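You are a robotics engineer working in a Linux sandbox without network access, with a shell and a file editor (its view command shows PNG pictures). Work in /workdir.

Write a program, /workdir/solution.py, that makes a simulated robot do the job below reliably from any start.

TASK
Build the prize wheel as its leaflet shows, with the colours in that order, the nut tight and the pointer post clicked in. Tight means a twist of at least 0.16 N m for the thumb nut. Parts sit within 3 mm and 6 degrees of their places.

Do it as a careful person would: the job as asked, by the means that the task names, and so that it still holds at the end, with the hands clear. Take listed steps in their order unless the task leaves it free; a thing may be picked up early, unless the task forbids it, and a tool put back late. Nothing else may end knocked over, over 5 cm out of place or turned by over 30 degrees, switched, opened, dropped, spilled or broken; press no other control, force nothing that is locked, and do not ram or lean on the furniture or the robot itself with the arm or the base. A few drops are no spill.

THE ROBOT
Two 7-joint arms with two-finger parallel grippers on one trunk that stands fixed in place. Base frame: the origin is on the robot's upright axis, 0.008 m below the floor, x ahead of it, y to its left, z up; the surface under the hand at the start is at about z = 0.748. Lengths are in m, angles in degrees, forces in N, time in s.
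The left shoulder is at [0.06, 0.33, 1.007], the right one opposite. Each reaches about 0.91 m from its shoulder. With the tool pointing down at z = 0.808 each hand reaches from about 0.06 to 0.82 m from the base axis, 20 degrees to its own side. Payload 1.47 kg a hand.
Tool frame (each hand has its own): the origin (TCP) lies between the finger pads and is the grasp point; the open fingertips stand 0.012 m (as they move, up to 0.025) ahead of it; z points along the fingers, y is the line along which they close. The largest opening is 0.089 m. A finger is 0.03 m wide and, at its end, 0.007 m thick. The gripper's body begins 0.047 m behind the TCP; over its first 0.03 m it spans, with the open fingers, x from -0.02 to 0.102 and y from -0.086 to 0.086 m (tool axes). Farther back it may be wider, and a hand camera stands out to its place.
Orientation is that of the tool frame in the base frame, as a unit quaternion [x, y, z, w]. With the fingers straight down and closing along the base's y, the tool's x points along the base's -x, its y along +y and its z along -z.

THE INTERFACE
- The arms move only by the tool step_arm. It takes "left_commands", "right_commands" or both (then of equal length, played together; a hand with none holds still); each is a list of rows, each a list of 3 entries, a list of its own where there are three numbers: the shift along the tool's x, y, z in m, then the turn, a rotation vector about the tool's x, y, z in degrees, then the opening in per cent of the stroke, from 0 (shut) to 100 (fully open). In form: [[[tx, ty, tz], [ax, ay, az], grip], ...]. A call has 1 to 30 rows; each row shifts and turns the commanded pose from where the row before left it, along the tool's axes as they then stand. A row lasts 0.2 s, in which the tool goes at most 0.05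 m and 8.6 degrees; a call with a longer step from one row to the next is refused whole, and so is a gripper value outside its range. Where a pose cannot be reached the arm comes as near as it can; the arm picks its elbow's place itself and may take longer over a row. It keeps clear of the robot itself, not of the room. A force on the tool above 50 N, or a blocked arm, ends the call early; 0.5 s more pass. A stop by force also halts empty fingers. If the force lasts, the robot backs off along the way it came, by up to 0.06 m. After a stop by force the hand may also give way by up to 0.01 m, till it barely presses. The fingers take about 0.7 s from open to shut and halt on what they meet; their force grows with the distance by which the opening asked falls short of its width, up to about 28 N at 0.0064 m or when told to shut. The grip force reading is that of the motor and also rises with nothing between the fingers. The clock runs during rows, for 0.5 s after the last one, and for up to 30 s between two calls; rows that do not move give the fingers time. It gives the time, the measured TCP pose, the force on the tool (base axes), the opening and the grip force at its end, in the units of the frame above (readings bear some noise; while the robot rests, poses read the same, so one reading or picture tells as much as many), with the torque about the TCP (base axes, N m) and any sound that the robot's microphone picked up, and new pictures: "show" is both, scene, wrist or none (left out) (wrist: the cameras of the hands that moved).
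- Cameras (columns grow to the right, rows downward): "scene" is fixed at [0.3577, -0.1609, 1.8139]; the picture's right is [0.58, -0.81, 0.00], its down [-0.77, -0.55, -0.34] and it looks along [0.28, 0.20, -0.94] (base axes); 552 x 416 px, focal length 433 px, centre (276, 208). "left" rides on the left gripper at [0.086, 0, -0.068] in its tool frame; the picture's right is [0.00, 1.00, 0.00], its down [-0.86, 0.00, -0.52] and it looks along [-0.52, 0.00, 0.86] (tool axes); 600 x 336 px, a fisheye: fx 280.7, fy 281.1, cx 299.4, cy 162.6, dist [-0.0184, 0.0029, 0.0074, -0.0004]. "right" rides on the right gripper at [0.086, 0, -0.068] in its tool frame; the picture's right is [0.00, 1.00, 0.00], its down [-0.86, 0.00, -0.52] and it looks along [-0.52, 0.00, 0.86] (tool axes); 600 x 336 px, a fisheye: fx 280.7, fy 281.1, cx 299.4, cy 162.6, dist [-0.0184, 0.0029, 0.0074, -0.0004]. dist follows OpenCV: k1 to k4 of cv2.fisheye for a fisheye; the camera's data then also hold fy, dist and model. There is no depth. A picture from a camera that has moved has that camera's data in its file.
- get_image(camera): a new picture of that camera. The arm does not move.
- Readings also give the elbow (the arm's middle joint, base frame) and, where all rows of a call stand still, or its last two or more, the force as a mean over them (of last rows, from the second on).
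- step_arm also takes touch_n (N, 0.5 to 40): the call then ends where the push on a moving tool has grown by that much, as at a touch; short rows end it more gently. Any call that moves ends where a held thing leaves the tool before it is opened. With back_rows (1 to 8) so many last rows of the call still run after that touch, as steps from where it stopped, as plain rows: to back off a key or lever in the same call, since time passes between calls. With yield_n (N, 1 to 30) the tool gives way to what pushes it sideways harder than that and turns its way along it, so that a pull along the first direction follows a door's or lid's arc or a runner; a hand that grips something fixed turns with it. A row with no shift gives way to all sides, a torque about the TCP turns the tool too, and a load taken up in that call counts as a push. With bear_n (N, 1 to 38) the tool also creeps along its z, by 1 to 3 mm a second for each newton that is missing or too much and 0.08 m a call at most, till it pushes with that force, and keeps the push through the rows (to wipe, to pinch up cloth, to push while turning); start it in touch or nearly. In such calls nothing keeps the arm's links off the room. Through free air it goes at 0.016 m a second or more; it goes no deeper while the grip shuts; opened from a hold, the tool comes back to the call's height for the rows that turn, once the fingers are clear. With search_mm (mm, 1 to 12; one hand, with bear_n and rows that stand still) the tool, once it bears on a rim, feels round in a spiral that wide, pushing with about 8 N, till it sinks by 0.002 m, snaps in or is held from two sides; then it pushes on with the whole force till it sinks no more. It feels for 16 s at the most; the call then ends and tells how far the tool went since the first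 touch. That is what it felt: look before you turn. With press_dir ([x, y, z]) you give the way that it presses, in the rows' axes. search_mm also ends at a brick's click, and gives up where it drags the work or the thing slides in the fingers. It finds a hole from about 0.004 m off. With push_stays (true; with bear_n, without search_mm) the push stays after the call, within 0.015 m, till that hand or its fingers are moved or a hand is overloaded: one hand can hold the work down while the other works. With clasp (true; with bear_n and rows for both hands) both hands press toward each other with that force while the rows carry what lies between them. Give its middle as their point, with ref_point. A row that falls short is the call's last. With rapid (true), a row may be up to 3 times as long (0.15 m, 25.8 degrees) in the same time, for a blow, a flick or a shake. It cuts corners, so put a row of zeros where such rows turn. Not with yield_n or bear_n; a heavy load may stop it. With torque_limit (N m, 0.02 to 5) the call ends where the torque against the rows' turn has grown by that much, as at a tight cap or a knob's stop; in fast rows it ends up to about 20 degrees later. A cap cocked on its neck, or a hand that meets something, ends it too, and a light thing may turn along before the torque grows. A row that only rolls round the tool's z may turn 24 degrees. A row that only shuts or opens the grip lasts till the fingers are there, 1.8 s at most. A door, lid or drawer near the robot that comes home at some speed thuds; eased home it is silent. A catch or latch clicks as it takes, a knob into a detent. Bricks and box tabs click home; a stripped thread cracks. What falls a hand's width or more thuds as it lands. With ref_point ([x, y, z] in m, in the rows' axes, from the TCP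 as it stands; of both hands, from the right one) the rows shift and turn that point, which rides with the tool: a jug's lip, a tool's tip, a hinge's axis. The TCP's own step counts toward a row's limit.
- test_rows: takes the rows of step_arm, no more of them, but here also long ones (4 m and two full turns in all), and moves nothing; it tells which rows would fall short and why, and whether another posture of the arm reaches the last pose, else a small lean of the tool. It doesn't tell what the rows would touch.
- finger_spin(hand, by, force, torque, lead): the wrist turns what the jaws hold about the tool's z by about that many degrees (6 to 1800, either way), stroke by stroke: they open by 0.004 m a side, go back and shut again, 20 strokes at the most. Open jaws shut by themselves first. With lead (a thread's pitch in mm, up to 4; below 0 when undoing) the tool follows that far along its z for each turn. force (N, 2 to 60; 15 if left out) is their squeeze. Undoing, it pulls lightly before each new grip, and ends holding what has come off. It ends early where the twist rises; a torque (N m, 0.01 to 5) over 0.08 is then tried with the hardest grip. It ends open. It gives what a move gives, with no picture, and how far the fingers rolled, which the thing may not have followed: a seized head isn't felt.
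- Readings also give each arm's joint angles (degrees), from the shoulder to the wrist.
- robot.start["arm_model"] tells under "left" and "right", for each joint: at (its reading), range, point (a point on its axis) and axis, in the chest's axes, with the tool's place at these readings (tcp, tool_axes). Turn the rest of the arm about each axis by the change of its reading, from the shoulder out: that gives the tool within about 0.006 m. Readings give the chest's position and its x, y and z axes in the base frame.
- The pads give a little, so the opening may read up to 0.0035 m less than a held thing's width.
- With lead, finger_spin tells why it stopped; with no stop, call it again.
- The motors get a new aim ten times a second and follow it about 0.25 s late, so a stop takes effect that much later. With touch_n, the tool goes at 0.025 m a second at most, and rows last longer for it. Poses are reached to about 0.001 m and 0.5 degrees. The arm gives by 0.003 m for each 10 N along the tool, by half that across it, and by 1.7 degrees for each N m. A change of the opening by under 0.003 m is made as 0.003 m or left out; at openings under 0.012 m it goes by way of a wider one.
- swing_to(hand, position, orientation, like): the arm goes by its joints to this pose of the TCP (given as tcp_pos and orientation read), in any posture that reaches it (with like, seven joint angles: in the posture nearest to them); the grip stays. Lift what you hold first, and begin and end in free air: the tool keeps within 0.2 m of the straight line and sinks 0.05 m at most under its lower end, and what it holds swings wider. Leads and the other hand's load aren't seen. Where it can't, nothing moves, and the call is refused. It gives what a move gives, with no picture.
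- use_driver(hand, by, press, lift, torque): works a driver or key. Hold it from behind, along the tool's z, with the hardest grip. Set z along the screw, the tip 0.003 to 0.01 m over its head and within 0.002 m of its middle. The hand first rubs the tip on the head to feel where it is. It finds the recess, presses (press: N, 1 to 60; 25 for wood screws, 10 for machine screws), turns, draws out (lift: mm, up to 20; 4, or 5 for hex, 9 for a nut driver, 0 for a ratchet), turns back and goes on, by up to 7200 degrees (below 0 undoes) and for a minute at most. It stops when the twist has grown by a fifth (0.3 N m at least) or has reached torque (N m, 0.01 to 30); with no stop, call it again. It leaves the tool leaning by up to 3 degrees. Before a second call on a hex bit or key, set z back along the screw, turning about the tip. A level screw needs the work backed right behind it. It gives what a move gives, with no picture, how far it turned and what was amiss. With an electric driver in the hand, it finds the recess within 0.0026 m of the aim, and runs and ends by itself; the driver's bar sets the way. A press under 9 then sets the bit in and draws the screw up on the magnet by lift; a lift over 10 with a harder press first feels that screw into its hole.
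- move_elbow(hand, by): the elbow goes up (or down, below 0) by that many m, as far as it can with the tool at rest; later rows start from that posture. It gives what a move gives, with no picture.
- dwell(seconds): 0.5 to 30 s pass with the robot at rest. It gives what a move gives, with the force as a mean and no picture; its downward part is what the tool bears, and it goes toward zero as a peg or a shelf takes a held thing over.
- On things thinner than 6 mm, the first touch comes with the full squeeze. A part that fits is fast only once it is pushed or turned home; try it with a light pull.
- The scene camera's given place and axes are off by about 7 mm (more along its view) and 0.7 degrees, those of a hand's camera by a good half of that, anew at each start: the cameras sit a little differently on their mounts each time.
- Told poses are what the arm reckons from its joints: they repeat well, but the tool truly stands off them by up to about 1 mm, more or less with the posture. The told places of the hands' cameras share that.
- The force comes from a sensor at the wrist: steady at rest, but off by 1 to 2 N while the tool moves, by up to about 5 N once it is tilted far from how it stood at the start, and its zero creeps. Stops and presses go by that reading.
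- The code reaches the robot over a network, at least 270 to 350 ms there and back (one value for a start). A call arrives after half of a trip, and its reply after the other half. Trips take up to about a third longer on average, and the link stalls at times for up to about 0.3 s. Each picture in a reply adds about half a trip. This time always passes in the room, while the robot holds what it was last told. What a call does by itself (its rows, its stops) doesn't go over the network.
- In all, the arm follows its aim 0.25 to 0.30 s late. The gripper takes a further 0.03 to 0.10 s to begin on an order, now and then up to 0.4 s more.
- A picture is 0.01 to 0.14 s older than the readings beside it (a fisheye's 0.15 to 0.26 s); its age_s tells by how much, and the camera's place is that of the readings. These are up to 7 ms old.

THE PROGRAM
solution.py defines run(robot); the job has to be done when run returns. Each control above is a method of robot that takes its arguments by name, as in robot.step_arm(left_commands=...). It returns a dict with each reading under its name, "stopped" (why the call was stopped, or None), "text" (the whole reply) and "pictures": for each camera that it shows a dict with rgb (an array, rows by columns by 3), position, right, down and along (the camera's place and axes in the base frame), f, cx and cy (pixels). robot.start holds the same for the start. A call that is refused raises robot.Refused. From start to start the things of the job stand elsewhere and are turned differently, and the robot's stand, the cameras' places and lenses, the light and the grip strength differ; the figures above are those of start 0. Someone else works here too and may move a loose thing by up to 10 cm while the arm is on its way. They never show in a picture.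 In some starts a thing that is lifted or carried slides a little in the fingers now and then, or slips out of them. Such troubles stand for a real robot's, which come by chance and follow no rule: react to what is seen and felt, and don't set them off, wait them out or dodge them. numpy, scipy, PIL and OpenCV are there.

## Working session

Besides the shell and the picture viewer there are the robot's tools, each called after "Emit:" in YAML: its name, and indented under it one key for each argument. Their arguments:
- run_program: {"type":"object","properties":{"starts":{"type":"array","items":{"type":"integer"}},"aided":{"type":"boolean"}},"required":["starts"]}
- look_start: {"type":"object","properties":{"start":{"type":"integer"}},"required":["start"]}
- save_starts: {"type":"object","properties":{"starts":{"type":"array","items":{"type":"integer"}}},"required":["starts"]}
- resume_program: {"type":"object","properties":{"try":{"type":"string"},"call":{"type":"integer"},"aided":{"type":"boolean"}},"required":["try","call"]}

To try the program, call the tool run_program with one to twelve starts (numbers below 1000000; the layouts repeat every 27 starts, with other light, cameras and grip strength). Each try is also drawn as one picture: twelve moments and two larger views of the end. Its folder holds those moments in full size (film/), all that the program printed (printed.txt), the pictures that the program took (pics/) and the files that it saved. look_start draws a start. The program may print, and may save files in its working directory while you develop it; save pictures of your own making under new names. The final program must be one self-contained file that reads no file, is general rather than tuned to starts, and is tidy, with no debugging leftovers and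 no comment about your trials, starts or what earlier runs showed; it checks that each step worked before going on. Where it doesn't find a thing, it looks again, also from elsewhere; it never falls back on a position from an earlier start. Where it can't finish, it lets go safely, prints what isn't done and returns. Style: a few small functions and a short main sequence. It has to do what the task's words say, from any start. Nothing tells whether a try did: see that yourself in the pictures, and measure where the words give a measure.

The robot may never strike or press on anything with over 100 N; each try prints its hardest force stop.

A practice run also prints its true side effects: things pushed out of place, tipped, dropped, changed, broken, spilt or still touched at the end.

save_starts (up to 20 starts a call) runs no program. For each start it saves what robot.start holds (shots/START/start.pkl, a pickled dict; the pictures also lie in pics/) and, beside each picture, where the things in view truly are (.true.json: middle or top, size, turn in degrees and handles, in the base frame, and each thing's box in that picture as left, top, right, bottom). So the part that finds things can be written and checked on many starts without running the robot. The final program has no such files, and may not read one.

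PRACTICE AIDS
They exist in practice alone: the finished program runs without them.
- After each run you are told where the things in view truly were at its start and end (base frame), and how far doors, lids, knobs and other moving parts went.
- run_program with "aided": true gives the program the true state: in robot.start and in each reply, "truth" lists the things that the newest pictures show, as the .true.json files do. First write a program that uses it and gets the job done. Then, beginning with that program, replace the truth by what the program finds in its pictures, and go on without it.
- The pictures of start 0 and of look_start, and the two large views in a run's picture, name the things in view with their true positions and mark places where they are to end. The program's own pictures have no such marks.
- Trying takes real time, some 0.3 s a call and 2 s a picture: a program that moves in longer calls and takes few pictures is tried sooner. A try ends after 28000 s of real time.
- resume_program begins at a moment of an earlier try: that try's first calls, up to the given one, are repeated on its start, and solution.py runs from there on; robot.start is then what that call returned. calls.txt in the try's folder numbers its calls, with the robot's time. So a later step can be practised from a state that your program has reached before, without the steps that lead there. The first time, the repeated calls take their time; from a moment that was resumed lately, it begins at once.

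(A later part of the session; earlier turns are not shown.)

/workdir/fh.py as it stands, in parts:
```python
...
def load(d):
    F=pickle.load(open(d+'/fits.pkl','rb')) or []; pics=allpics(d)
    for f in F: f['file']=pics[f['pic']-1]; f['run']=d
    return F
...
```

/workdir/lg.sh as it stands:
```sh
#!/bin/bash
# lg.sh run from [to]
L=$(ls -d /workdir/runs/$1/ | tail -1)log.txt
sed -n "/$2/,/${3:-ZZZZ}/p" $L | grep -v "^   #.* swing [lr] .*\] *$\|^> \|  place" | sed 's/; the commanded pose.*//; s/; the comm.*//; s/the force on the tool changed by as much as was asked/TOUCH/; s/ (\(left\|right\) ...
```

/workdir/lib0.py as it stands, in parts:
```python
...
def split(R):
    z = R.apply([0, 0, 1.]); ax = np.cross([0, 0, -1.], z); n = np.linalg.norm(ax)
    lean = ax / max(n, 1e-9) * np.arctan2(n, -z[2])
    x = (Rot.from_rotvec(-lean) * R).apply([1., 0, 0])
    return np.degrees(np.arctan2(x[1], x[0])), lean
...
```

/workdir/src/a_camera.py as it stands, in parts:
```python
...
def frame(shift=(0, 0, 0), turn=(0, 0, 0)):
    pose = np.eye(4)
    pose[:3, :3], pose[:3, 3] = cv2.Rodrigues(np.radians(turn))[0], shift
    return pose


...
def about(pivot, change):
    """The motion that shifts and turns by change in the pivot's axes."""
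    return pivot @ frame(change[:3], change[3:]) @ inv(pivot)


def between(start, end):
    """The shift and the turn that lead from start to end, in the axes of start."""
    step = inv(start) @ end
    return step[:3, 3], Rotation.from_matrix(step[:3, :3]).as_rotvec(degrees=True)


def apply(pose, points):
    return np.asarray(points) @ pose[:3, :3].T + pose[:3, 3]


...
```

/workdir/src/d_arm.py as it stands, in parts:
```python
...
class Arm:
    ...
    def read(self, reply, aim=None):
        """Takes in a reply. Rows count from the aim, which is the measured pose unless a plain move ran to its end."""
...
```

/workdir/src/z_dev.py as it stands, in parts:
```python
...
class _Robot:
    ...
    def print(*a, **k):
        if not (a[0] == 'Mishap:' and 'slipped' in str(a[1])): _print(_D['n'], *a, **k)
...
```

Emit:
run_program:
  starts: [2717,1028,2724,2725,2726]

```text
start 2717: the program ran to its end; ended at 937 s after 382 calls; force stops 0; side effects: none; picture: runs/041_start2717/film.png
truly, at the start (base frame, m): spindle foot middle [0.63, -0.076, 0.783], turned -91.0 degrees; thrust bearing middle [0.732, 0.033, 0.753], turned 74.0 degrees; ribbed disc middle [0.519, -0.304, 0.761], turned -175.0 degrees; red prize wedge middle [0.649, 0.153, 0.76], turned 89.0 degrees; yellow prize wedge middle [0.381, 0.261, 0.76], turned -9.0 degrees; blue prize wedge middle [0.348, 0.118, 0.76], turned -66.0 degrees; green prize wedge middle [0.689, 0.333, 0.76], turned 3.0 degrees; red prize wedge middle [0.632, 0.065, 0.76], turned -90.0 degrees; yellow prize wedge middle [0.521, 0.281, 0.76], turned 87.0 degrees; blue prize wedge middle [0.651, 0.233, 0.76], turned -91.0 degrees; green prize wedge middle [0.504, 0.163, 0.76], turned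 97.0 degrees; hub cover middle [0.734, 0.138, 0.757], turned 174.0 degrees; red pointer middle [0.698, -0.302, 0.756], turned 25.0 degrees; thumb nut middle [0.795, 0.309, 0.756], turned 79.0 degrees; pointer post middle [0.732, -0.188, 0.786], turned -91.0 degrees; blue plug middle [0.36, 0.516, 0.754], turned 179.0 degrees
truly, at the end (base frame, m): spindle foot middle [0.63, -0.076, 0.783], turned -91.0 degrees; ribbed disc middle [0.599, -0.075, 0.787], turned 179.0 degrees; red prize wedge middle [0.539, -0.074, 0.791], turned 89.0 degrees; yellow prize wedge middle [0.555, -0.117, 0.791], turned 134.0 degrees; blue prize wedge middle [0.6, -0.014, 0.791], turned -1.0 degrees; green prize wedge middle [0.641, -0.12, 0.791], turned -136.0 degrees; red prize wedge middle [0.66, -0.076, 0.791], turned -91.0 degrees; yellow prize wedge middle [0.643, -0.033, 0.791], turned -47.0 degrees; blue prize wedge middle [0.598, -0.135, 0.791], turned 179.0 degrees; green prize wedge middle [0.557, -0.032, 0.791], turned 44.0 degrees; hub cover middle [0.599, -0.075, 0.796], turned 173.0 degrees; red pointer middle [0.705, -0.078, 0.82], turned -91.0 degrees; thumb nut middle [0.599, -0.075, 0.814], turned -136.0 degrees; pointer post middle [0.726, -0.078, 0.79], turned -91.0 degrees; blue plug middle [0.36, 0.516, 0.754], turned 179.0 degrees; red plug middle [0.448, 0.519, 0.754], turned 179.0 degrees
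calls 382 cpu 76

start 1028: the program ran to its end; ended at 1144 s after 469 calls; force stops 0; side effects: none; picture: runs/041_start1028/film.png
truly, at the start (base frame, m): spindle foot middle [0.662, -0.101, 0.768], turned -92.0 degrees; thrust bearing middle [0.771, 0.002, 0.738], turned 87.0 degrees; ribbed disc middle [0.515, -0.326, 0.747], turned 104.0 degrees; red prize wedge middle [0.674, 0.18, 0.746], turned -77.0 degrees; yellow prize wedge middle [0.459, -0.083, 0.746], turned -73.0 degrees; blue prize wedge middle [0.519, 0.082, 0.746], turned -105.0 degrees; green prize wedge middle [0.694, 0.342, 0.746], turned 166.0 degrees; red prize wedge middle [0.64, 0.078, 0.746], turned -97.0 degrees; yellow prize wedge middle [0.399, 0.209, 0.746], turned -145.0 degrees; blue prize wedge middle [0.891, 0.237, 0.746], turned -18.0 degrees; green prize wedge middle [0.563, 0.184, 0.746], turned -9.0 degrees; hub cover middle [0.786, 0.067, 0.742], turned 89.0 degrees; red pointer middle [0.748, -0.393, 0.741], turned 74.0 degrees; thumb nut middle [0.607, 0.296, 0.741], turned 160.0 degrees; pointer post middle [0.762, -0.215, 0.772], turned -92.0 degrees
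truly, at the end (base frame, m): spindle foot middle [0.662, -0.101, 0.768], turned -93.0 degrees; ribbed disc middle [0.631, -0.099, 0.773], turned 133.0 degrees; red prize wedge middle [0.57, -0.097, 0.777], turned 87.0 degrees; yellow prize wedge middle [0.676, -0.058, 0.777], turned -47.0 degrees; blue prize wedge middle [0.633, -0.038, 0.777], turned -2.0 degrees; green prize wedge middle [0.672, -0.144, 0.777], turned -137.0 degrees; red prize wedge middle [0.692, -0.101, 0.777], turned -92.0 degrees; yellow prize wedge middle [0.586, -0.141, 0.777], turned 133.0 degrees; blue prize wedge middle [0.629, -0.16, 0.777], turned 178.0 degrees; green prize wedge middle [0.589, -0.054, 0.777], turned 43.0 degrees; hub cover middle [0.631, -0.099, 0.781], turned 87.0 degrees; red pointer middle [0.738, -0.104, 0.806], turned -93.0 degrees; thumb nut middle [0.631, -0.099, 0.799], turned -62.0 degrees; pointer post middle [0.758, -0.105, 0.776], turned -93.0 degrees; blue plug middle [0.406, 0.497, 0.739], turned 178.0 degrees; yellow plug middle [0.453, 0.564, 0.74], turned 178.0 degrees
# 84 Mishap: the bearing slipped out
calls 469 cpu 81

start 2724: the program ran to its end; ended at 1018 s after 408 calls; force stops 0; side effects: none; picture: runs/041_start2724/film.png
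truly, at the start (base frame, m): spindle foot middle [0.644, -0.112, 0.771], turned -93.0 degrees; thrust bearing middle [0.63, 0.02, 0.741], turned 80.0 degrees; ribbed disc middle [0.592, -0.327, 0.749], turned -100.0 degrees; red prize wedge middle [0.667, 0.105, 0.748], turned 78.0 degrees; yellow prize wedge middle [0.825, 0.23, 0.748], turned -166.0 degrees; blue prize wedge middle [0.455, -0.073, 0.748], turned 81.0 degrees; green prize wedge middle [0.639, 0.293, 0.748], turned 102.0 degrees; red prize wedge middle [0.506, 0.037, 0.748], turned -105.0 degrees; yellow prize wedge middle [0.444, 0.204, 0.748], turned -82.0 degrees; blue prize wedge middle [0.675, 0.197, 0.748], turned -93.0 degrees; green prize wedge middle [0.57, 0.155, 0.748], turned -5.0 degrees; hub cover middle [0.738, 0.01, 0.745], turned 7.0 degrees; red pointer middle [0.895, -0.359, 0.744], turned -5.0 degrees; thumb nut middle [0.413, 0.074, 0.744], turned -29.0 degrees; pointer post middle [0.743, -0.228, 0.774], turned -93.0 degrees
truly, at the end (base frame, m): spindle foot middle [0.644, -0.112, 0.771], turned -93.0 degrees; ribbed disc middle [0.614, -0.11, 0.775], turned -95.0 degrees; red prize wedge middle [0.553, -0.105, 0.779], turned 85.0 degrees; yellow prize wedge middle [0.567, -0.149, 0.779], turned 130.0 degrees; blue prize wedge middle [0.619, -0.049, 0.779], turned -5.0 degrees; green prize wedge middle [0.653, -0.158, 0.779], turned -140.0 degrees; red prize wedge middle [0.675, -0.116, 0.779], turned -95.0 degrees; yellow prize wedge middle [0.661, -0.071, 0.779], turned -50.0 degrees; blue prize wedge middle [0.61, -0.18, 0.782], turned 172.0 degrees; green prize wedge middle [0.575, -0.064, 0.779], turned 40.0 degrees; hub cover middle [0.614, -0.11, 0.784],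 turned 5.0 degrees; red pointer middle [0.72, -0.116, 0.808], turned -93.0 degrees; thumb nut middle [0.613, -0.111, 0.802], turned 107.0 degrees; pointer post middle [0.74, -0.117, 0.778], turned -93.0 degrees; blue plug middle [0.393, 0.488, 0.742], turned 177.0 degrees; yellow plug middle [0.441, 0.554, 0.743], turned 177.0 degrees
# 358 Mishap: the right arm was held up
calls 408 cpu 97

start 2725: the program ran to its end; ended at 1009 s after 405 calls; force stops 0; side effects: none; picture: runs/041_start2725/film.png
truly, at the start (base frame, m): spindle foot middle [0.63, -0.162, 0.782], turned -91.0 degrees; thrust bearing middle [0.749, 0.161, 0.752], turned -10.0 degrees; ribbed disc middle [0.488, -0.377, 0.76], turned -12.0 degrees; red prize wedge middle [0.65, 0.068, 0.759], turned 89.0 degrees; yellow prize wedge middle [0.541, 0.145, 0.759], turned -88.0 degrees; blue prize wedge middle [0.398, -0.156, 0.759], turned -23.0 degrees; green prize wedge middle [0.709, 0.294, 0.759], turned -118.0 degrees; red prize wedge middle [0.667, -0.023, 0.759], turned -102.0 degrees; yellow prize wedge middle [0.417, 0.23, 0.759], turned -131.0 degrees; blue prize wedge middle [0.657, 0.185, 0.759], turned -102.0 degrees; green prize wedge middle [0.391, 0.015, 0.759], turned 139.0 degrees; hub cover middle [0.739, 0.07, 0.756], turned 84.0 degrees; red pointer middle [0.651, -0.356, 0.755], turned 13.0 degrees; thumb nut middle [0.869, 0.132, 0.755], turned -13.0 degrees; pointer post middle [0.732, -0.274, 0.785], turned -91.0 degrees; red plug middle [0.45, 0.434, 0.753], turned 179.0 degrees
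truly, at the end (base frame, m): spindle foot middle [0.63, -0.162, 0.782], turned -91.0 degrees; ribbed disc middle [0.6, -0.161, 0.786], turned -1.0 degrees; red prize wedge middle [0.539, -0.16, 0.79], turned 89.0 degrees; yellow prize wedge middle [0.644, -0.118, 0.79], turned -46.0 degrees; blue prize wedge middle [0.601, -0.101, 0.79], turned -1.0 degrees; green prize wedge middle [0.643, -0.204, 0.79], turned -136.0 degrees; red prize wedge middle [0.661, -0.162, 0.79], turned -91.0 degrees; yellow prize wedge middle [0.556, -0.204, 0.79], turned 134.0 degrees; blue prize wedge middle [0.599, -0.222, 0.79], turned 179.0 degrees; green prize wedge middle [0.557, -0.117, 0.79], turned 44.0 degrees; hub cover middle [0.6, -0.16, 0.795], turned 83.0 degrees; red pointer middle [0.706, -0.163, 0.819], turned -91.0 degrees; thumb nut middle [0.6, -0.161, 0.813], turned 125.0 degrees; pointer post middle [0.727, -0.164, 0.79], turned -91.0 degrees; yellow plug middle [0.407, 0.498, 0.754], turned 179.0 degrees; blue plug middle [0.362, 0.431, 0.753], turned 179.0 degrees
calls 405 cpu 76

start 2726: the program ran to its end; ended at 1123 s after 425 calls; force stops 0; side effects: none; picture: runs/041_start2726/film.png
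truly, at the start (base frame, m): spindle foot middle [0.636, -0.053, 0.782], turned -87.0 degrees; thrust bearing middle [0.475, -0.04, 0.752], turned -74.0 degrees; ribbed disc middle [0.564, -0.281, 0.761], turned 79.0 degrees; red prize wedge middle [0.639, 0.177, 0.76], turned 93.0 degrees; yellow prize wedge middle [0.526, 0.24, 0.76], turned -88.0 degrees; blue prize wedge middle [0.459, 0.127, 0.76], turned -170.0 degrees; green prize wedge middle [0.661, 0.364, 0.76], turned -6.0 degrees; red prize wedge middle [0.642, 0.087, 0.76], turned -96.0 degrees; yellow prize wedge middle [0.517, 0.331, 0.76], turned 93.0 degrees; blue prize wedge middle [0.635, 0.257, 0.76], turned -87.0 degrees; green prize wedge middle [0.378, 0.322, 0.76], turned -136.0 degrees; hub cover middle [0.787, 0.268, 0.756], turned -21.0 degrees; red pointer middle [0.781, -0.352, 0.755], turned -148.0 degrees; thumb nut middle [0.741, 0.107, 0.755], turned -118.0 degrees; pointer post middle [0.746, -0.158, 0.786], turned -87.0 degrees; red plug middle [0.412, 0.527, 0.754], turned -177.0 degrees
truly, at the end (base frame, m): spindle foot middle [0.613, -0.005, 0.782], turned -84.0 degrees; ribbed disc middle [0.583, -0.008, 0.787], turned 96.0 degrees; red prize wedge middle [0.523, -0.015, 0.791], turned 96.0 degrees; yellow prize wedge middle [0.622, 0.04, 0.791], turned -39.0 degrees; blue prize wedge middle [0.577, 0.052, 0.791], turned 6.0 degrees; green prize wedge middle [0.63, -0.046, 0.791], turned -129.0 degrees; red prize wedge middle [0.643, -0.002, 0.791], turned -84.0 degrees; yellow prize wedge middle [0.545, -0.056, 0.791], turned 141.0 degrees; blue prize wedge middle [0.59, -0.069, 0.791], turned -173.0 degrees; green prize wedge middle [0.536, 0.029, 0.791], turned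 51.0 degrees; hub cover middle [0.582, -0.009, 0.795], turned -15.0 degrees; red pointer middle [0.689, 0.003, 0.819], turned -84.0 degrees; thumb nut middle [0.583, -0.008, 0.813], turned 56.0 degrees; pointer post middle [0.709, 0.005, 0.79], turned -84.0 degrees; blue plug middle [0.325, 0.518, 0.753], turned -177.0 degrees; red plug middle [0.412, 0.527, 0.754], turned -177.0 degrees
# 39 Mishap: the views of the right camera do not agree
# 167 Mishap: the right arm has no clear way
calls 425 cpu 108
```

```bash
cd /workdir && grep -n "^> assemble\|TROUBLE\|^> set_wheel\|^> turn" runs/041_start2724/log.txt; W=170 ./lg.sh 041_start2724 "> set_wheel_straight" | head -90
```

```text
153:> assemble bearing foot
190:> assemble disc foot
226:> assemble red wedge disc
262:> assemble yellow wedge disc
298:> assemble blue wedge disc
335:> assemble green wedge disc
375:> assemble red wedge disc
411:> assemble yellow wedge disc
450:> assemble blue wedge disc
488:> assemble green wedge disc
556:> assemble cover disc
591:> assemble nut disc
639:> set_wheel_straight 
655:> assemble post foot
692:> assemble pointer foot
719:! TROUBLE set_down right the right arm was held up
# 328 843.0 l 1 [ 360.2 501.8 1065.4] F [-0.2, -0.5, 0.4] Tz 0.0 w 88.8 
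# 330 846.0 r 2 show: wrist [ 586.1 -122.1 935.9] F [-0.9, -1.0, 1.6] Tz 0.03 w 88.8 
 fit disc 10 0.62 [0.2 0.1 0. ] [0. 0. 0.] at [ 613.8 -111. 761.8] -137.2 
 fit disc 10 0.66 [ 0.2 -0.1 0. ] [0. 0. 0.] at [ 613.8 -111. 761.8] -92.2 
 fit disc 10 0.61 [ 0.1 -0.3 0. ] [0. 0. 0.] at [ 613.8 -111. 761.8] -47.2 
 fit disc 10 0.83 [-0.1 -0.2 0. ] [0. 0. 0.] at [ 613.9 -111. 761.8] -2.2 
 fit disc 10 0.62 [-0.2 -0.1 0. ] [0. 0. 0.] at [ 613.8 -111. 761.8] 42.8 
 fit disc 10 0.66 [-0.2 0.1 0. ] [0. 0. 0.] at [ 613.8 -111. 761.8] 87.8 
 fit disc 10 0.61 [-0.1 0.3 0. ] [0. 0. 0.] at [ 613.8 -111. 761.8] 132.8 
 fit disc 10 0.83 [0.1 0.2 0. ] [0. 0. 0.] at [ 613.9 -111. 761.8] 177.8 
 fit disc 10 0.83 [-0. 0. 0.] [ 0. 0. -0.] at [ 613.9 -111. 761.8] -2.2 
 fit foot 3 0.64 [0. 0. 0.] [0. 0. 0.3] at [ 613.9 -111. 735.8] -2.8 
< best_grasp post 5.4 (right, 0, 10) cpu 0.0
# 332 850.9 r 2 show: wrist [ 739.9 -227. 884.2] F [-0.7, -0.7, 1.3] Tz 0.02 w 68.0 
 fit post 1 0.54 [-0.1 -0. 0. ] [0. 0. 0.] at [ 742.9 -227.4 739.8] -2.7 
< locate post True
# 333 852.4 r 2 touch_n: 6 [ 743.5 -227.3 876.4] F [-0.6, -0.7, 1.6] Tz 0.03 w 32.0 
# 334 857.3 r 20 touch_n: 5 [ 743.3 -227.6 799.5] F [-0.8, -0.8, 1.7] Tz 0.03 w 32.0 
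# 335 858.5 r 1 [ 743.3 -227.5 799.7] F [-0.8, -0.9, 1.8] Tz 0.03 w 18.0 
# 336 860.8 r 7 touch_n: 7 [ 743. -227.7 826.2] F [-0.7, -0.7, 1.1] Tz 0.01 w 18.0 
< fetch post foot 5.4 (right, 0, 10) cpu 0.1
# 338 863.6 r 2 show: wrist [ 740.2 -117.1 840.8] F [-0.5, -0.7, 1.2] Tz 0.0 w 18.0 
 fit post 1 0.75 [-0. -0.3 -1. ] [-0. -1.2 0. ] at [ 739.6 -117.3 779.9] -2.6 
 fit post 1 0.77 [-0.3 -0.3 6.8] [ 0. -1.2 -0. ] at [ 739.5 -117.2 779.7] -2.6 
 fit post 1 0.31 [ 2.2 -0.5 -1.6] [ 0. -2.1 -0. ] at [ 742.6 -117.6 761.3] -2.6 
 fit foot 3 0.53 [ 0.2 -0.5 0. ] [0. 0. 0.1] at [ 614. -111.5 735.8] -2.7 
# 339 865.2 r 3 touch_n: 5 [ 741.1 -117. 829.3] F [-0.5, -0.8, 1.2] Tz 0.01 w 18.0 
# 340 869.0 r 14 touch_n: 3 [ 741.9 -117.4 804.8] F [-0.5, -0.9, 2.1] Tz 0.02 w 18.0 [row 14: TOUCH
# 341 871.9 r 10 bear_n: 20, yield_n: 1.5 [ 740.9 -117.7 803.4] F [-2.3, -1.7, 19.1] Tz -0.03 w 18.0 [heard: snap]
# 343 874.4 r 1 [ 741. -117.7 803.4] F [-0.4, -0.7, 1.7] Tz 0.01 w 30.0 
# 344 876.0 r 4 [ 741.1 -117.6 834. ] F [-0.4, -0.8, 1.3] Tz 0.01 w 30.0 
# 345 877.5 r 3 [ 736.5 -118. 887.7] F [-0.5, -0.7, 1.5] Tz 0.0 w 88.4 
# 346 878.7 r 2 show: wrist [ 736.8 -117.9 888.3] F [-0.2, -0.6, 1.5] Tz 0.0 w 88.4 
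 fit foot 3 0.65 [-0.5 0.3 0. ] [ 0. 0. -0.1] at [ 613.5 -111.1 735.8] -2.9 
 fit post 1 0.61 [ 1.9 -0. 0. ] [0. 0. 0.] at [ 740.9 -117.5 743.8] -2.9 
 fit foot 4 0.61 [ 0.2 -0.1 0. ] [0. 0. 0.] at [ 613.6 -111.2 735.8] -2.8 
< best_grasp pointer 280.2 (right, 123, 40) cpu 0.1
< best_grasp pointer 126.5 (right, 108, 50) cpu 0.3
< relay_grasp pointer 126.5 (right, 108, 50) cpu 0.3
# 350 885.9 r 2 show: wrist [ 870. -344.9 845.4] F [-0.1, -1.5, 1.8] Tz 0.15 w 72.4 
 fit pointer 1 0.6 [ 0.4 -0.9 0. ] [0. 0. 1.1] at [ 896.5 -339.4 735.8] -94.9 
< locate pointer True
# 351 889.8 r 12 touch_n: 6 [ 886.7 -341.2 793.6] F [-0.3, -1.4, 1.8] Tz 0.13 w 35.6 
# 352 891.9 r 6 touch_n: 5 [ 887. -341.3 770.3] F [-0.4, -1.4, 1.9] Tz 0.12 w 35.6 
# 353 893.5 r 1 [ 886.9 -341.2 770.7] F [-0.1, -1.3, 2.6] Tz 0.12 w 22.0 
# 354 895.3 r 5 touch_n: 7 [ 886.9 -341.4 787.9] F [-0.4, -1.4, 1.5] Tz 0.12 w 22.0 
! TROUBLE set_down right the right arm was held up
# 359 905.9 r 1 touch_n: 7 [ 574.7 -169.7 862.8] F [-6.9, -14.3, 16.6] Tz -0.08 w 22.0 
# 364 916.5 r 15 touch_n: 3 [460.5 23.7 771.2] F [0.2, -1.1, 2.2] Tz 0.11 w 22.0 [row 12: TOUCH
# 365 917.8 r 1 [460.5 23.7 771.2] F [0.1, -1.0, 1.8] Tz 0.1 w 34.0 
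# 366 919.5 r 4 [460.6 23.4 820.9] F [0.1, -1.1, 1.4] Tz 0.1 w 34.0 
# 367 921.0 r 1 [460.8 23.2 821. ] F [0.3, -1.2, 1.4] Tz 0.1 w 88.8 
# 370 926.8 r 2 show: wrist [ 585.6 -122.2 935.9] F [-0.7, -1.0, 1.6] Tz 0.03 w 88.8 
 fit disc 10 0.59 [-0.2 -0.5 0. ] [ 0. 0. -2.9] at [ 613.7 -110.5 761.8] -140.1 
 fit disc 10 0.63 [-0.5 -0.2 0. ] [ 0. 0. -2.9] at [ 613.7 -110.5 761.8] -95.1 
 fit disc 10 0.58 [-0.4 0.2 0. ] [ 0. 0. -2.9] at [ 613.7 -110.5 761.8] -50.1 
 fit disc 10 0.77 [-0.1 0.5 0. ] [ 0. 0. -2.9] at [ 613.8 -110.5 761.8] -5.1 
 fit disc 10 0.59 [0.2 0.5 0. ] [ 0. 0. -2.9] at [ 613.7 -110.5 761.8] 39.9 
 fit disc 10 0.63 [0.5 0.2 0. ] [ 0. 0. -2.9] at [ 613.7 -110.5 761.8] 84.9 
 fit disc 10 0.58 [ 0.4 -0.2 0. ] [ 0. 0. -2.9] at [ 613.7 -110.5 761.8] 129.9 
 fit disc 10 0.77 [ 0.1 -0.5 0. ] [ 0. 0. -2.9] at [ 613.8 -110.5 761.8] 174.9 
 fit disc 10 0.77 [-0. -0. 0.] [0. 0. 0.] at [ 613.8 -110.5 761.8] -5.1 
 fit foot 4 0.65 [ 0. -0. 0.] [ 0. 0. -0.2] at [ 613.8 -110.5 735.8] -3.0 
# 377 941.4 l 2 show: wrist [419.2 3.4 936. ] F [-0.2, -0.4, -0.1] Tz 0.01 w 88.8 
# 379 944.3 l 2 show: wrist [474. 75. 935.9] F [-0.2, -0.6, 0.0] Tz 0.01 w 88.8 
 FIND pointer True shape 0 [474.2 18.8 0. ] -101 lean 0 [(0.72, 0, 17), (0.72, 0, 16), (0.72, 0, 6), (0.71, 0, 17)]
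< best_grasp pointer 10.7 (right, 180, 10) cpu 0.2
# 386 975.0 r 2 show: wrist [473.5 15. 849.5] F [-0.7, -1.0, 1.0] Tz -0.01 w 74.0 
 fit pointer 1 0.68 [ 3.3 -0.7 0. ] [0. 0. 0.7] at [474.3 19.3 735.8] -101.3 
< locate pointer True
# 387 979.0 r 13 touch_n: 6 [474.5 18.8 788.7] F [-0.8, -1.0, 0.8] Tz -0.03 w 38.0 
# 388 981.1 r 6 touch_n: 5 [474.4 19.2 764.3] F [-0.8, -0.8, 0.8] Tz -0.02 w 38.0 
# 389 982.4 r 1 [474.6 18.3 764.2] F [-0.8, -0.9, 1.0] Tz -0.02 w 24.0 
# 390 984.3 r 5 touch_n: 7 [474. 19.2 782.2] F [-0.7, -1.0, 0.7] Tz -0.02 w 24.0 
< fetch pointer foot 10.7 (right, 180, 10) cpu 0.7
# 396 993.7 r 2 show: wrist [ 737.9 -117.1 863.4] F [-0.5, -1.0, 1.0] Tz 0.02 w 24.0 
 fit pointer 1 0.4 [-0.7 -0.9 -0. ] [ 0. 0. -0.] at [ 738.1 -117.7 835. ] 177.1 
# 397 995.4 r 3 touch_n: 5 [ 738.7 -116.6 850.3] F [-0.3, -1.0, 1.3] Tz 0.03 w 24.0 
# 398 997.9 r 13 touch_n: 3 [ 739.1 -116.8 839.4] F [-0.5, -1.1, 1.7] Tz 0.01 w 24.0 [row 8: TOUCH
# 399 1001.3 r 10 bear_n: 4, search_mm: 3 [ 739.2 -117.3 828.5] F [-0.7, -0.8, 2.0] Tz 0.02 w 24.0 [went: [0.0, -0.0007, -0.0109], row 10: it sank and bears again, or is 
# 400 1002.6 r 1 [ 739.1 -117.3 828.4] F [-0.7, -0.9, 1.3] Tz 0.02 w 36.4 
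# 401 1004.3 r 4 [ 739.6 -117.4 858.5] F [-0.4, -1.1, 0.9] Tz 0.02 w 36.4 
# 402 1006.0 r 3 [ 734.9 -117.7 913.4] F [-0.6, -1.1, 1.0] Tz 0.01 w 88.4 
# 403 1007.2 r 2 show: wrist [ 734.9 -117.7 913.1] F [-0.4, -1.1, 1.0] Tz 0.01 w 88.4 
 fit pointer 1 0.57 [-0.9 0.6 0. ] [ 0. 0. -0.4] at [ 740.2 -117.7 799.8] 176.6 
# 405 1011.0 r 2 show: wrist [ 585.1 -121.1 935.8] F [-0.6, -1.3, 1.7] Tz 0.04 w 88.4 
 fit disc 10 0.58 [0. 0. 0.] [0. 0. 0.] at [ 613.8 -110.5 761.8] -140.1 
 fit disc 10 0.63 [0. 0. 0.] [0. 0. 0.] at [ 613.8 -110.5 761.8] -95.1 
 fit disc 10 0.56 [ 0.1 -0. 0. ] [0. 0. 0.] at [ 613.8 -110.5 761.8] -50.1 
 fit disc 10 0.77 [ 0. -0. 0.] [0. 0. 0.] at [ 613.8 -110.5 761.8] -5.1 
```

View /workdir/runs/041_start2724/film.png

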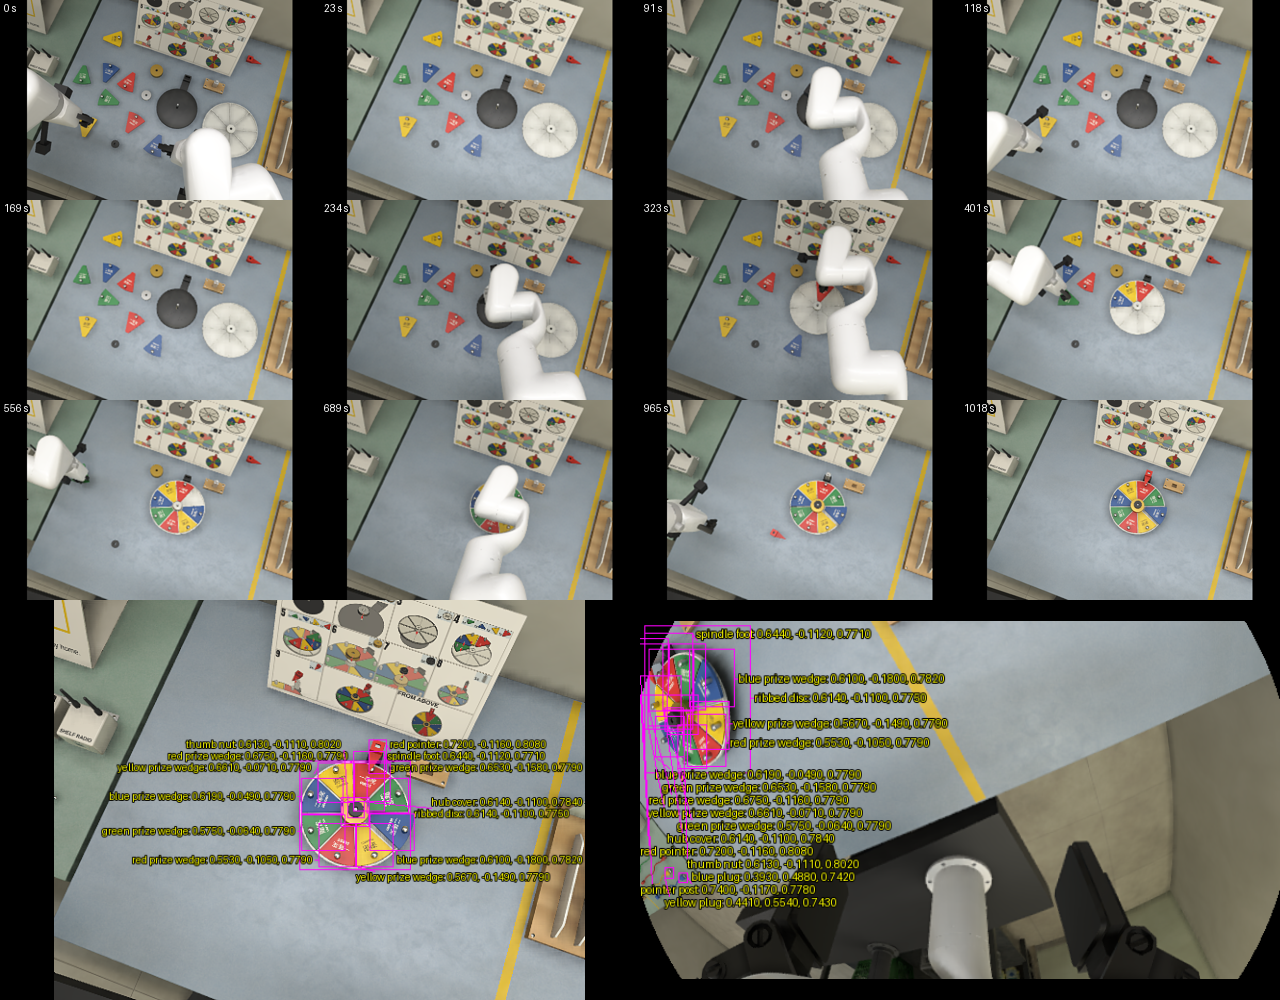

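```bash
cd /workdir && grep "# 35[0-9] \|# 36[0-4] " runs/041_start2724/log.txt | cut -c1-330; grep -n "^35[4-9]\|^ *35[4-9]" runs/041_start2724/calls.txt | cut -c1-400; ls runs/041_start2724/*.pkl; echo; grep -B14 -A12 "TROUBLE.*clear way" runs/041_start2726/log.txt | cut -c1-170
```

```text
   # 350 885.9 step_ r 2 {'show': 'wrist'} [ 870.  -344.9  845.4] F [-0.1, -1.5, 1.8] Tz 0.15 w 72.4  
   # 351 889.8 step_ r 12 {'touch_n': 6} [ 886.7 -341.2  793.6] F [-0.3, -1.4, 1.8] Tz 0.13 w 35.6  
   # 352 891.9 step_ r 6 {'touch_n': 5} [ 887.  -341.3  770.3] F [-0.4, -1.4, 1.9] Tz 0.12 w 35.6  
   # 353 893.5 step_ r 1  [ 886.9 -341.2  770.7] F [-0.1, -1.3, 2.6] Tz 0.12 w 22.0  
   # 354 895.3 step_ r 5 {'touch_n': 7} [ 886.9 -341.4  787.9] F [-0.4, -1.4, 1.5] Tz 0.12 w 22.0  
   # 355 898.6 swing r   [ 786.9 -341.3  878.5] F [-0.3, -1.5, 1.7] Tz 0.15 w 22.0 [-28  42  28 103 -17  -8 -10] 
   # 356 900.1 swing r   [ 687.1 -341.2  878.6] F [-0.1, -1.3, 1.9] Tz 0.13 w 22.0 [-35  28  28 126 -26 -19   0] 
   # 357 902.6 swing r   [ 631.6 -249.5  881.5] F [0.0, -1.3, 1.8] Tz 0.13 w 22.0 [ 35  19 -21 139  16 -26   0] 
   # 358 904.8 swing r   [ 575.  -170.8  861.8] F [-6.7, -15.6, 17.2] Tz -0.12 w 22.0 [ 97  47 -63 136  52  -6  15] 
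   # 359 905.9 step_ r 1 {'touch_n': 7} [ 574.7 -169.7  862.8] F [-6.9, -14.3, 16.6] Tz -0.08 w 22.0  
   # 360 907.1 swing r   [ 574.9 -169.6  875. ] F [0.4, -1.2, 1.6] Tz 0.11 w 22.0 [100  46 -67 137  52  -4  14] 
   # 361 910.6 swing r   [517.8 -72.6 857.1] F [0.6, -1.1, 1.7] Tz 0.09 w 22.0 [102  28 -67 132 -64  19 120] 
   # 362 911.9 swing r   [460.2  23.3 826.4] F [0.6, -1.1, 1.5] Tz 0.09 w 22.0 [104  33 -53 125 -51  28 121] 
   # 363 913.1 swing r   [460.9  23.2 801.2] F [0.4, -1.2, 1.6] Tz 0.11 w 22.0 [102  37 -51 125 -50  25 123] 
   # 364 916.5 step_ r 15 {'touch_n': 3} [460.5  23.7 771.2] F [0.2, -1.1, 2.2] Tz 0.11 w 22.0  ["stopped in row 12 (right hand): the force on the tool changed by as much as was asked; the commanded pose now lies on the row's line, as far along as "]
354:354 895.3 s step_arm
355:355 898.6 s swing_to
356:356 900.1 s swing_to
357:357 902.6 s swing_to
358:358 904.8 s swing_to
359:359 905.9 s step_arm
runs/041_start2724/fits.pkl
runs/041_start2724/state_079.pkl
runs/041_start2724/state_098.pkl
runs/041_start2724/state_117.pkl
runs/041_start2724/state_134.pkl
runs/041_start2724/state_151.pkl
runs/041_start2724/state_169.pkl
runs/041_start2724/state_190.pkl
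runs/041_start2724/state_207.pkl
runs/041_start2724/state_227.pkl
runs/041_start2724/state_246.pkl
runs/041_start2724/state_282.pkl
runs/041_start2724/state_299.pkl
runs/041_start2724/state_330.pkl
runs/041_start2724/state_346.pkl

   # 161 416.8 step_ r 2 {'show': 'wrist'} [667.8  80.6 867.7] F [-0.3, 0.5, 0.0] Tz -0.01 w 62.0  
  place red 70 0.85 [670.   83.8 747.5] -6
  fit red wedge 1 0.84 [-0.3 -0.4  0. ] [ 0.   0.  -0.2] at [669.7  83.5 747.5] -6.2  
< locate red wedge True
> take_hold red wedge
   # 162 420.6 step_ r 11 {'touch_n': 6} [670.7  83.9 815.4] F [-0.4, 0.8, 0.0] Tz -0.01 w 26.0  
   # 163 423.4 step_ r 9 {'touch_n': 5} [670.5  84.6 783. ] F [-0.2, 0.5, -0.1] Tz -0.01 w 26.0  
   # 164 424.6 step_ r 1  [670.6  84.7 783.3] F [-0.3, 0.6, 0.3] Tz -0.01 w 12.0  
   # 165 425.9 step_ r 1  [670.4  84.2 788.3] F [-0.3, 0.5, -0.5] Tz -0.01 w 12.0  
   # 166 428.5 step_ r 7  [686.7 104.3 788.7] F [-0.2, 0.5, -0.5] Tz -0.01 w 12.0  
> lift right
   # 167 430.2 step_ r 4 {'touch_n': 7} [686.7 104.3 800.8] F [-0.4, 0.7, -0.4] Tz -0.01 w 12.0  
< fetch red wedge disc 21.0 ('right', 60, 10) cpu 0.7
> bring disc
! TROUBLE bring disc the right arm has no clear way
> lift right
   # 168 434.6 step_ r 17 {'touch_n': 7} [684.6 102.7 852.3] F [-0.4, 0.7, -0.6] Tz -0.01 w 12.0  ['right hand out of reach, approached as far as the arm can: row 14 (row
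> bring disc
   # 169 436.6 swing r   [674.2   1.3 842.5] F [-0.4, 0.7, -0.6] Tz -0.01 w 12.0 [ 23  47   4  70   4  54 -41] 
   # 170 437.9 step_ r 2 {'show': 'wrist'} [674.2   1.4 842.5] F [-0.5, 0.6, -0.5] Tz -0.02 w 12.0  
  fit red wedge 1 0.51 [ 0.  -0.1  0. ] [-0.   0.   0.2] at [673.5   0.1 806.7] 6.0  
  fit disc 1 0.75 [-0.5 -0.5  0. ] [ 0.   0.  -0.1] at [583.8  -9.8 773.5] 6.0  
   # 171 439.7 step_ r 3 {'touch_n': 5} [673.5   1.2 829.4] F [-0.3, 0.6, -0.4] Tz -0.01 w 12.0  
> lay_in right
   # 172 443.0 step_ r 11 {'touch_n': 2} [673.4   0.5 814.2] F [-0.3, 0.5, 0.1] Tz 0.0 w 12.0  
> check_seat right red wedge disc
   # 173 444.3 step_ r 1  [673.5   0.6 813.5] F [-0.4, 0.7, 0.1] Tz -0.01 w 23.6  
```

```bash
cd /workdir && cat > sw.py <<'P'
import pickle,glob,re,sys,numpy as np
exec(''.join(open(f).read() for f in sorted(glob.glob('src/[a-y]_*.py'))))
np.set_printoptions(suppress=True,precision=1,linewidth=200)
S=pickle.load(open(sorted(glob.glob('shots/*/start.pkl'))[0],'rb'))
def fk(hand,q):
    m=S['arm_model'][hand]; T=frame(np.multiply(S['chest position'],1000))
    for at,p,a,x in zip(m['at'],m['point'],m['axis'],q):
        T=T@about(frame(np.multiply(p,1000)),(0,0,0,*np.multiply(a,x-at)))
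    t=frame(np.multiply(m['tcp'],1000)); t[:3,:3]=np.transpose(m['tool_axes']); return T@t
if __name__=='__main__':
    print(S['arm_model']['right'])
    pts=np.array([(0,0,25),(104,0,-47),(0,86,-47),(0,-86,-47)])
    out=[]
    for f in sorted(glob.glob('runs/0[2-9]*/log.txt')):
        last={}
        for l in open(f):
            m=re.match(r'\s+# (\d+) \S+ (\w+) ([lr]) (.*)',l)
            if not m: continue
            h={'l':'left','r':'right'}[m[3]]
            if m[2]!='swing':
                if 'show' not in l: last.pop(h,None)
                continue
            b=re.findall(r'\[([^\]]*)\]',l); q=np.array(b[2].split(),float)
            if h in last and abs(q-last[h]).max()>3:
                A,B=fk(h,last[h]),fk(h,q); s,t=between(A,B)
                d=np.array([apply(fk(h,last[h]+(q-last[h])*u),pts)-apply(A@frame(s*u,t*u),pts) for u in (.25,.5,.75)])
                out.append((-d[...,2].min(),norm(d,axis=2).max(),f[5:-8],m[1],last[h].astype(int),q.astype(int),B[:3,3]))
            last[h]=q
    out.sort(key=lambda o:-o[0]); print(len(out),np.percentile([o[0] for o in out],[50,90,99]),np.percentile([o[1] for o in out],[50,90,99]))
    for o in out[:25]: print('%.0f %.0f'%o[:2],*o[2:])
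P
python sw.py
```

```text
{'at': [62.37, -27.54, -23.65, 118.27, -10.73, 87.34, -138.33], 'range': [[-175.0, 175.0], [-116.0, 118.0], [-175.0, 175.0], [-3.0, 181.0], [-175.0, 175.0], [-95.0, 178.0], [-175.0, 175.0]], 'point': [[0.06, -0.33, 0.0], [0.06, -0.33, 0.0], [-0.0028, -0.45, 0.2598], [0.0356, -0.422, 0.282], [0.3035, -0.203, 0.342], [0.3035, -0.203, 0.342], [0.3602, -0.1526, 0.245]], 'axis': [[0.0, 0.0, 1.0], [-0.8859, 0.4638, 0.0], [-0.2145, -0.4097, 0.8867], [-0.6466, 0.74, 0.1855], [0.7464, 0.6639, -0.0469], [-0.6646, 0.7472, -0.0005], [0.0, -0.0007, -1.0]], 'slides': [False, False, False, False, False, False, False], 'tcp': [0.3602, -0.1527, 0.0952], 'tool_axes': [[-1.0, 0.0002, 0.0], [0.0002, 1.0, -0.0007], [0.0, -0.0007, -1.0]]}
12400 [-0.   3.  10.2] [ 8.2 15.5 23.1]
112 112 037_start20 584 [ 41 -19   3 150  -4  27  10] [118  35 -56 130 -46  44 133] [402.   -9.8 826.3]
96 101 028_start9 802 [ 44  18  -2 146   4 -22   0] [116  61 -48 132  76 -19  13] [451.7   5.1 792.2]
92 93 029_start9 1183 [ 28   8   1 120  -4  29   8] [104  37 -43 115 -45  52 129] [425.7  50.9 838.1]
89 90 037_start20 543 [  5  17  -1 108   3  32  -7] [ 66  48 -50 108 -46  33 120] [665.9 223.1 830.1]
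76 78 037_start20 522 [  6  21   0 102   3  34  -6] [ 59  48 -43 101 -49  37 120] [690.6 210.  832. ]
73 77 024_start12 251 [ 25  33 -16  99 -15  23  43] [-44  53  38  97 -35  -4  -9] [790.  420.1 849.3]
73 77 040_start2712 251 [ 25  33 -16  98 -15  23  44] [-44  53  38  97 -34  -4  -9] [790.3 421.7 849.1]
66 69 020_start12 255 [ 21  34 -11  95 -11  29  37] [-43  53  38  97 -35  -4  -7] [791.5 407.3 849.3]
62 64 041_start2724 358 [ 35  19 -21 139  16 -26   0] [ 97  47 -63 136  52  -6  15] [ 575.  -162.2  855.9]
51 84 028_start9 956 [ -26   23   62  132   62    5 -102] [ 37  30   4 142  -2 -53  -2] [484.   49.8 853.8]
48 49 024_start16 352 [ 19  27  -2 123   1 -21   0] [-24  44  36 130 -40 -24 -14] [581.8 -81.5 792.6]
46 78 024_start16 353 [-24  44  36 130 -40 -24 -14] [ -29   37   56  129   58   19 -127] [490.8 -28.5 797.9]
41 42 028_start9 719 [ 46  15  -6 129  -5  20  18] [ 99  29 -50 142  17 -11  28] [461.1   7.8 814.4]
39 70 040_start2712 262 [ 83  41 -53 130  47 -12   9] [ 92  28 -58 126 -60  23 117] [550.9  64.2 866.5]
37 40 024_start16 351 [ 43  47 -40  92 -30  10  74] [ 19  27  -2 123   1 -21   0] [ 689.6 -139.8  890.3]
35 51 028_start9 854 [ 29  -4  -4 135   3  27  -8] [ 29  24   1 162   0 -64   0] [456.4 100.6 838.1]
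34 52 041_start2724 361 [100  46 -67 137  52  -4  14] [102  28 -67 132 -64  19 120] [523.7 -70.5 862. ]
30 35 041_start2724 357 [-35  28  28 126 -26 -19   0] [ 35  19 -21 139  16 -26   0] [ 632.5 -241.6  885.5]
30 31 022_start20 457 [ 3 21  0 95  0 40  0] [ 39  34 -28  97 -33  41  94] [ 707.3 -248.4  889.2]
28 28 040_start2712 261 [ 33  29 -20 128  18 -25   2] [ 83  41 -53 130  47 -12   9] [614.8 147.9 860.9]
26 94 029_start20 282 [-13   1   4 159 -58 -42  30] [ 23   5   4 120  -1  32   0] [567.6  72.6 963.9]
25 26 024_start24 360 [ 47  19 -24 135  22 -22  -3] [102  30 -60 139  44 -14   3] [540.5 -63.6 892.7]
25 37 021_start19 296 [29 40 -2 88 -4 21  9] [-11  57  34  80  27  10 -71] [817.8 134.3 839.5]
25 34 038_start1028 104 [ 28  31 -19 105  -9   5  26] [ 12  55  14  64  13  38 -50] [771.8 -14.2 856.7]
24 26 020_start3 278 [  6  43   8  89   9   7 -19] [ 44  44 -26  90 -21  16  57] [749.4  60.1 868.4]
```

```bash
cd /workdir && cp solution.py keep_dev.py && cat > solution.py <<'P'
import cv2
def run(robot):
    print(robot.start['text'][:1200])
    for c in ('scene','right','left'):
        r=robot.get_image(camera=c); cv2.imwrite(c+'_x.png', r['pictures'][c]['rgb'][...,::-1])
P
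python - <<'P'
from sw import *
for q in ([35,19,-21,139,16,-26,0],[66,33,-42,137.5,34,-16,7],[97,47,-63,136,52,-6,15],[100,46,-67,137,52,-4,14],[102,37,-51,125,-50,25,123]):
    T=fk('right',q); print(T[:3,3],'z',T[:3,2].round(2).tolist(),'x',T[:3,0].round(2).tolist())
P
```

```text
[ 632.5 -241.6  885.5] z [0.77, 0.0, -0.64] x [0.64, 0.01, 0.77]
[ 594.1 -217.8  814. ] z [0.65, -0.16, -0.74] x [0.74, -0.07, 0.67]
[ 575.  -162.2  855.9] z [0.73, -0.23, -0.65] x [0.63, -0.17, 0.76]
[ 573.3 -166.4  872.2] z [0.73, -0.22, -0.65] x [0.63, -0.17, 0.76]
[457.2  28.7 798.1] z [0.72, -0.21, -0.66] x [0.63, -0.2, 0.75]
```

Emit:
resume_program:
  try: "041_start2724"
  call: 358

```text
start 2724: the program ran to its end; ended at 907 s after 3 calls; force stops 0; side effects: pw pointer is still touched; picture: runs/042_start2724/film.png
truly, at the start (base frame, m): spindle foot middle [0.644, -0.112, 0.771], turned -93.0 degrees; thrust bearing middle [0.63, 0.02, 0.741], turned 80.0 degrees; ribbed disc middle [0.592, -0.327, 0.749], turned -100.0 degrees; red prize wedge middle [0.667, 0.105, 0.748], turned 78.0 degrees; yellow prize wedge middle [0.825, 0.23, 0.748], turned -166.0 degrees; blue prize wedge middle [0.455, -0.073, 0.748], turned 81.0 degrees; green prize wedge middle [0.639, 0.293, 0.748], turned 102.0 degrees; red prize wedge middle [0.506, 0.037, 0.748], turned -105.0 degrees; yellow prize wedge middle [0.444, 0.204, 0.748], turned -82.0 degrees; blue prize wedge middle [0.675, 0.197, 0.748], turned -93.0 degrees; green prize wedge middle [0.57, 0.155, 0.748], turned -5.0 degrees; hub cover middle [0.738, 0.01, 0.745], turned 7.0 degrees; red pointer middle [0.895, -0.359, 0.744], turned -5.0 degrees; thumb nut middle [0.413, 0.074, 0.744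], turned -29.0 degrees; pointer post middle [0.743, -0.228, 0.774], turned -93.0 degrees
truly, at the end (base frame, m): spindle foot middle [0.644, -0.112, 0.771], turned -93.0 degrees; ribbed disc middle [0.614, -0.111, 0.775], turned -95.0 degrees; red prize wedge middle [0.553, -0.105, 0.78], turned 85.0 degrees; yellow prize wedge middle [0.568, -0.149, 0.778], turned 130.0 degrees; blue prize wedge middle [0.619, -0.05, 0.781], turned -5.0 degrees; green prize wedge middle [0.653, -0.158, 0.778], turned -140.0 degrees; red prize wedge middle [0.675, -0.116, 0.779], turned -95.0 degrees; yellow prize wedge middle [0.661, -0.072, 0.78], turned -50.0 degrees; blue prize wedge middle [0.609, -0.153, 0.804], turned 171.0 degrees; green prize wedge middle [0.574, -0.064, 0.781], turned 40.0 degrees; hub cover middle [0.613, -0.11, 0.784], turned 4.0 degrees; red pointer middle [0.585, -0.195, 0.84], turned -17.0 degrees; thumb nut middle [0.613, -0.111, 0.802], turned 107.0 degrees; pointer post middle [0.74, -0.117, 0.778], turned -93.0 degrees; blue plug middle [0.393, 0.488, 0.742], turned 177.0 degrees; yellow plug middle [0.441, 0.554, 0.743], turned 177.0 degrees
time_s: 904.8
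left_tcp_pos: [0.3593, 0.5018, 1.0654]
left_orientation: [0.966, 0.259, 0.001, 0.0]
left_ft_force: [0.1, -1.2, 0.4]
left_wrist_torque: [0.18, 0.03, 0.0]
left_grip_width: 0.0888
left_grasp_force: 0.0
left_joint angles: [-29.0, -26.0, -0.6, 125.7, -0.3, 80.2, 0.4]
left_elbow: [-0.0109, 0.291, 1.293]
right_tcp_pos: [0.5753, -0.1707, 0.8621]
right_orientation: [0.894, -0.132, 0.422, 0.071]
right_ft_force: [-6.7, -15.6, 17.2]
right_wrist_torque: [-0.38, 0.31, -0.12]
right_grip_width: 0.022
right_grasp_force: 27.5
right_joint angles: [97.4, 47.1, -63.8, 136.8, 52.4, -6.8, 15.2]
right_elbow: [0.0771, -0.096, 1.1899]
chest position: [-0.0005, -0.0002, 1.0069]
chest axes: [[1.0, 0.0, 0.0005], [0.0, 1.0, 0.0002], [-0.0005, -0.0002, 1.0]]
```

```bash
cd /workdir && cp keep_dev.py solution.py && cat seat.py; ls runs/041_start2724/pics | tail -4
```

```text
import re,glob,numpy as np
R={}
for d in sorted(glob.glob('/workdir/runs/024*')+glob.glob('/workdir/runs/03[089]*')+glob.glob('/workdir/runs/04*')):
    try: L=open(d+'/log.txt').read()
    except OSError: continue
    for m in re.finditer(r'> check_seat \w+ ([\w ]*) (?:foot|disc)\n(.*?)(?=\n[>!])',L,re.S):
        f=re.search(r'fit '+m[1]+r' 1 (\S+) \[([^\]]*)\] \[([^\]]*)\]',m[2])
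        if f: R.setdefault(m[1].split()[-1],[]).append((float(f[1]),np.linalg.norm(np.array(f[2].split(),float)),np.linalg.norm(np.array(f[3].split(),float))))
for k,r in R.items(): r=np.array(r); print(k,len(r),'match',np.sort(r[:,0])[:3],'shift',np.sort(r[:,1])[-4:].round(1),'turn',np.sort(r[:,2])[-4:].round(1))
452_right.json
452_right.png
454_right.json
454_right.png
```

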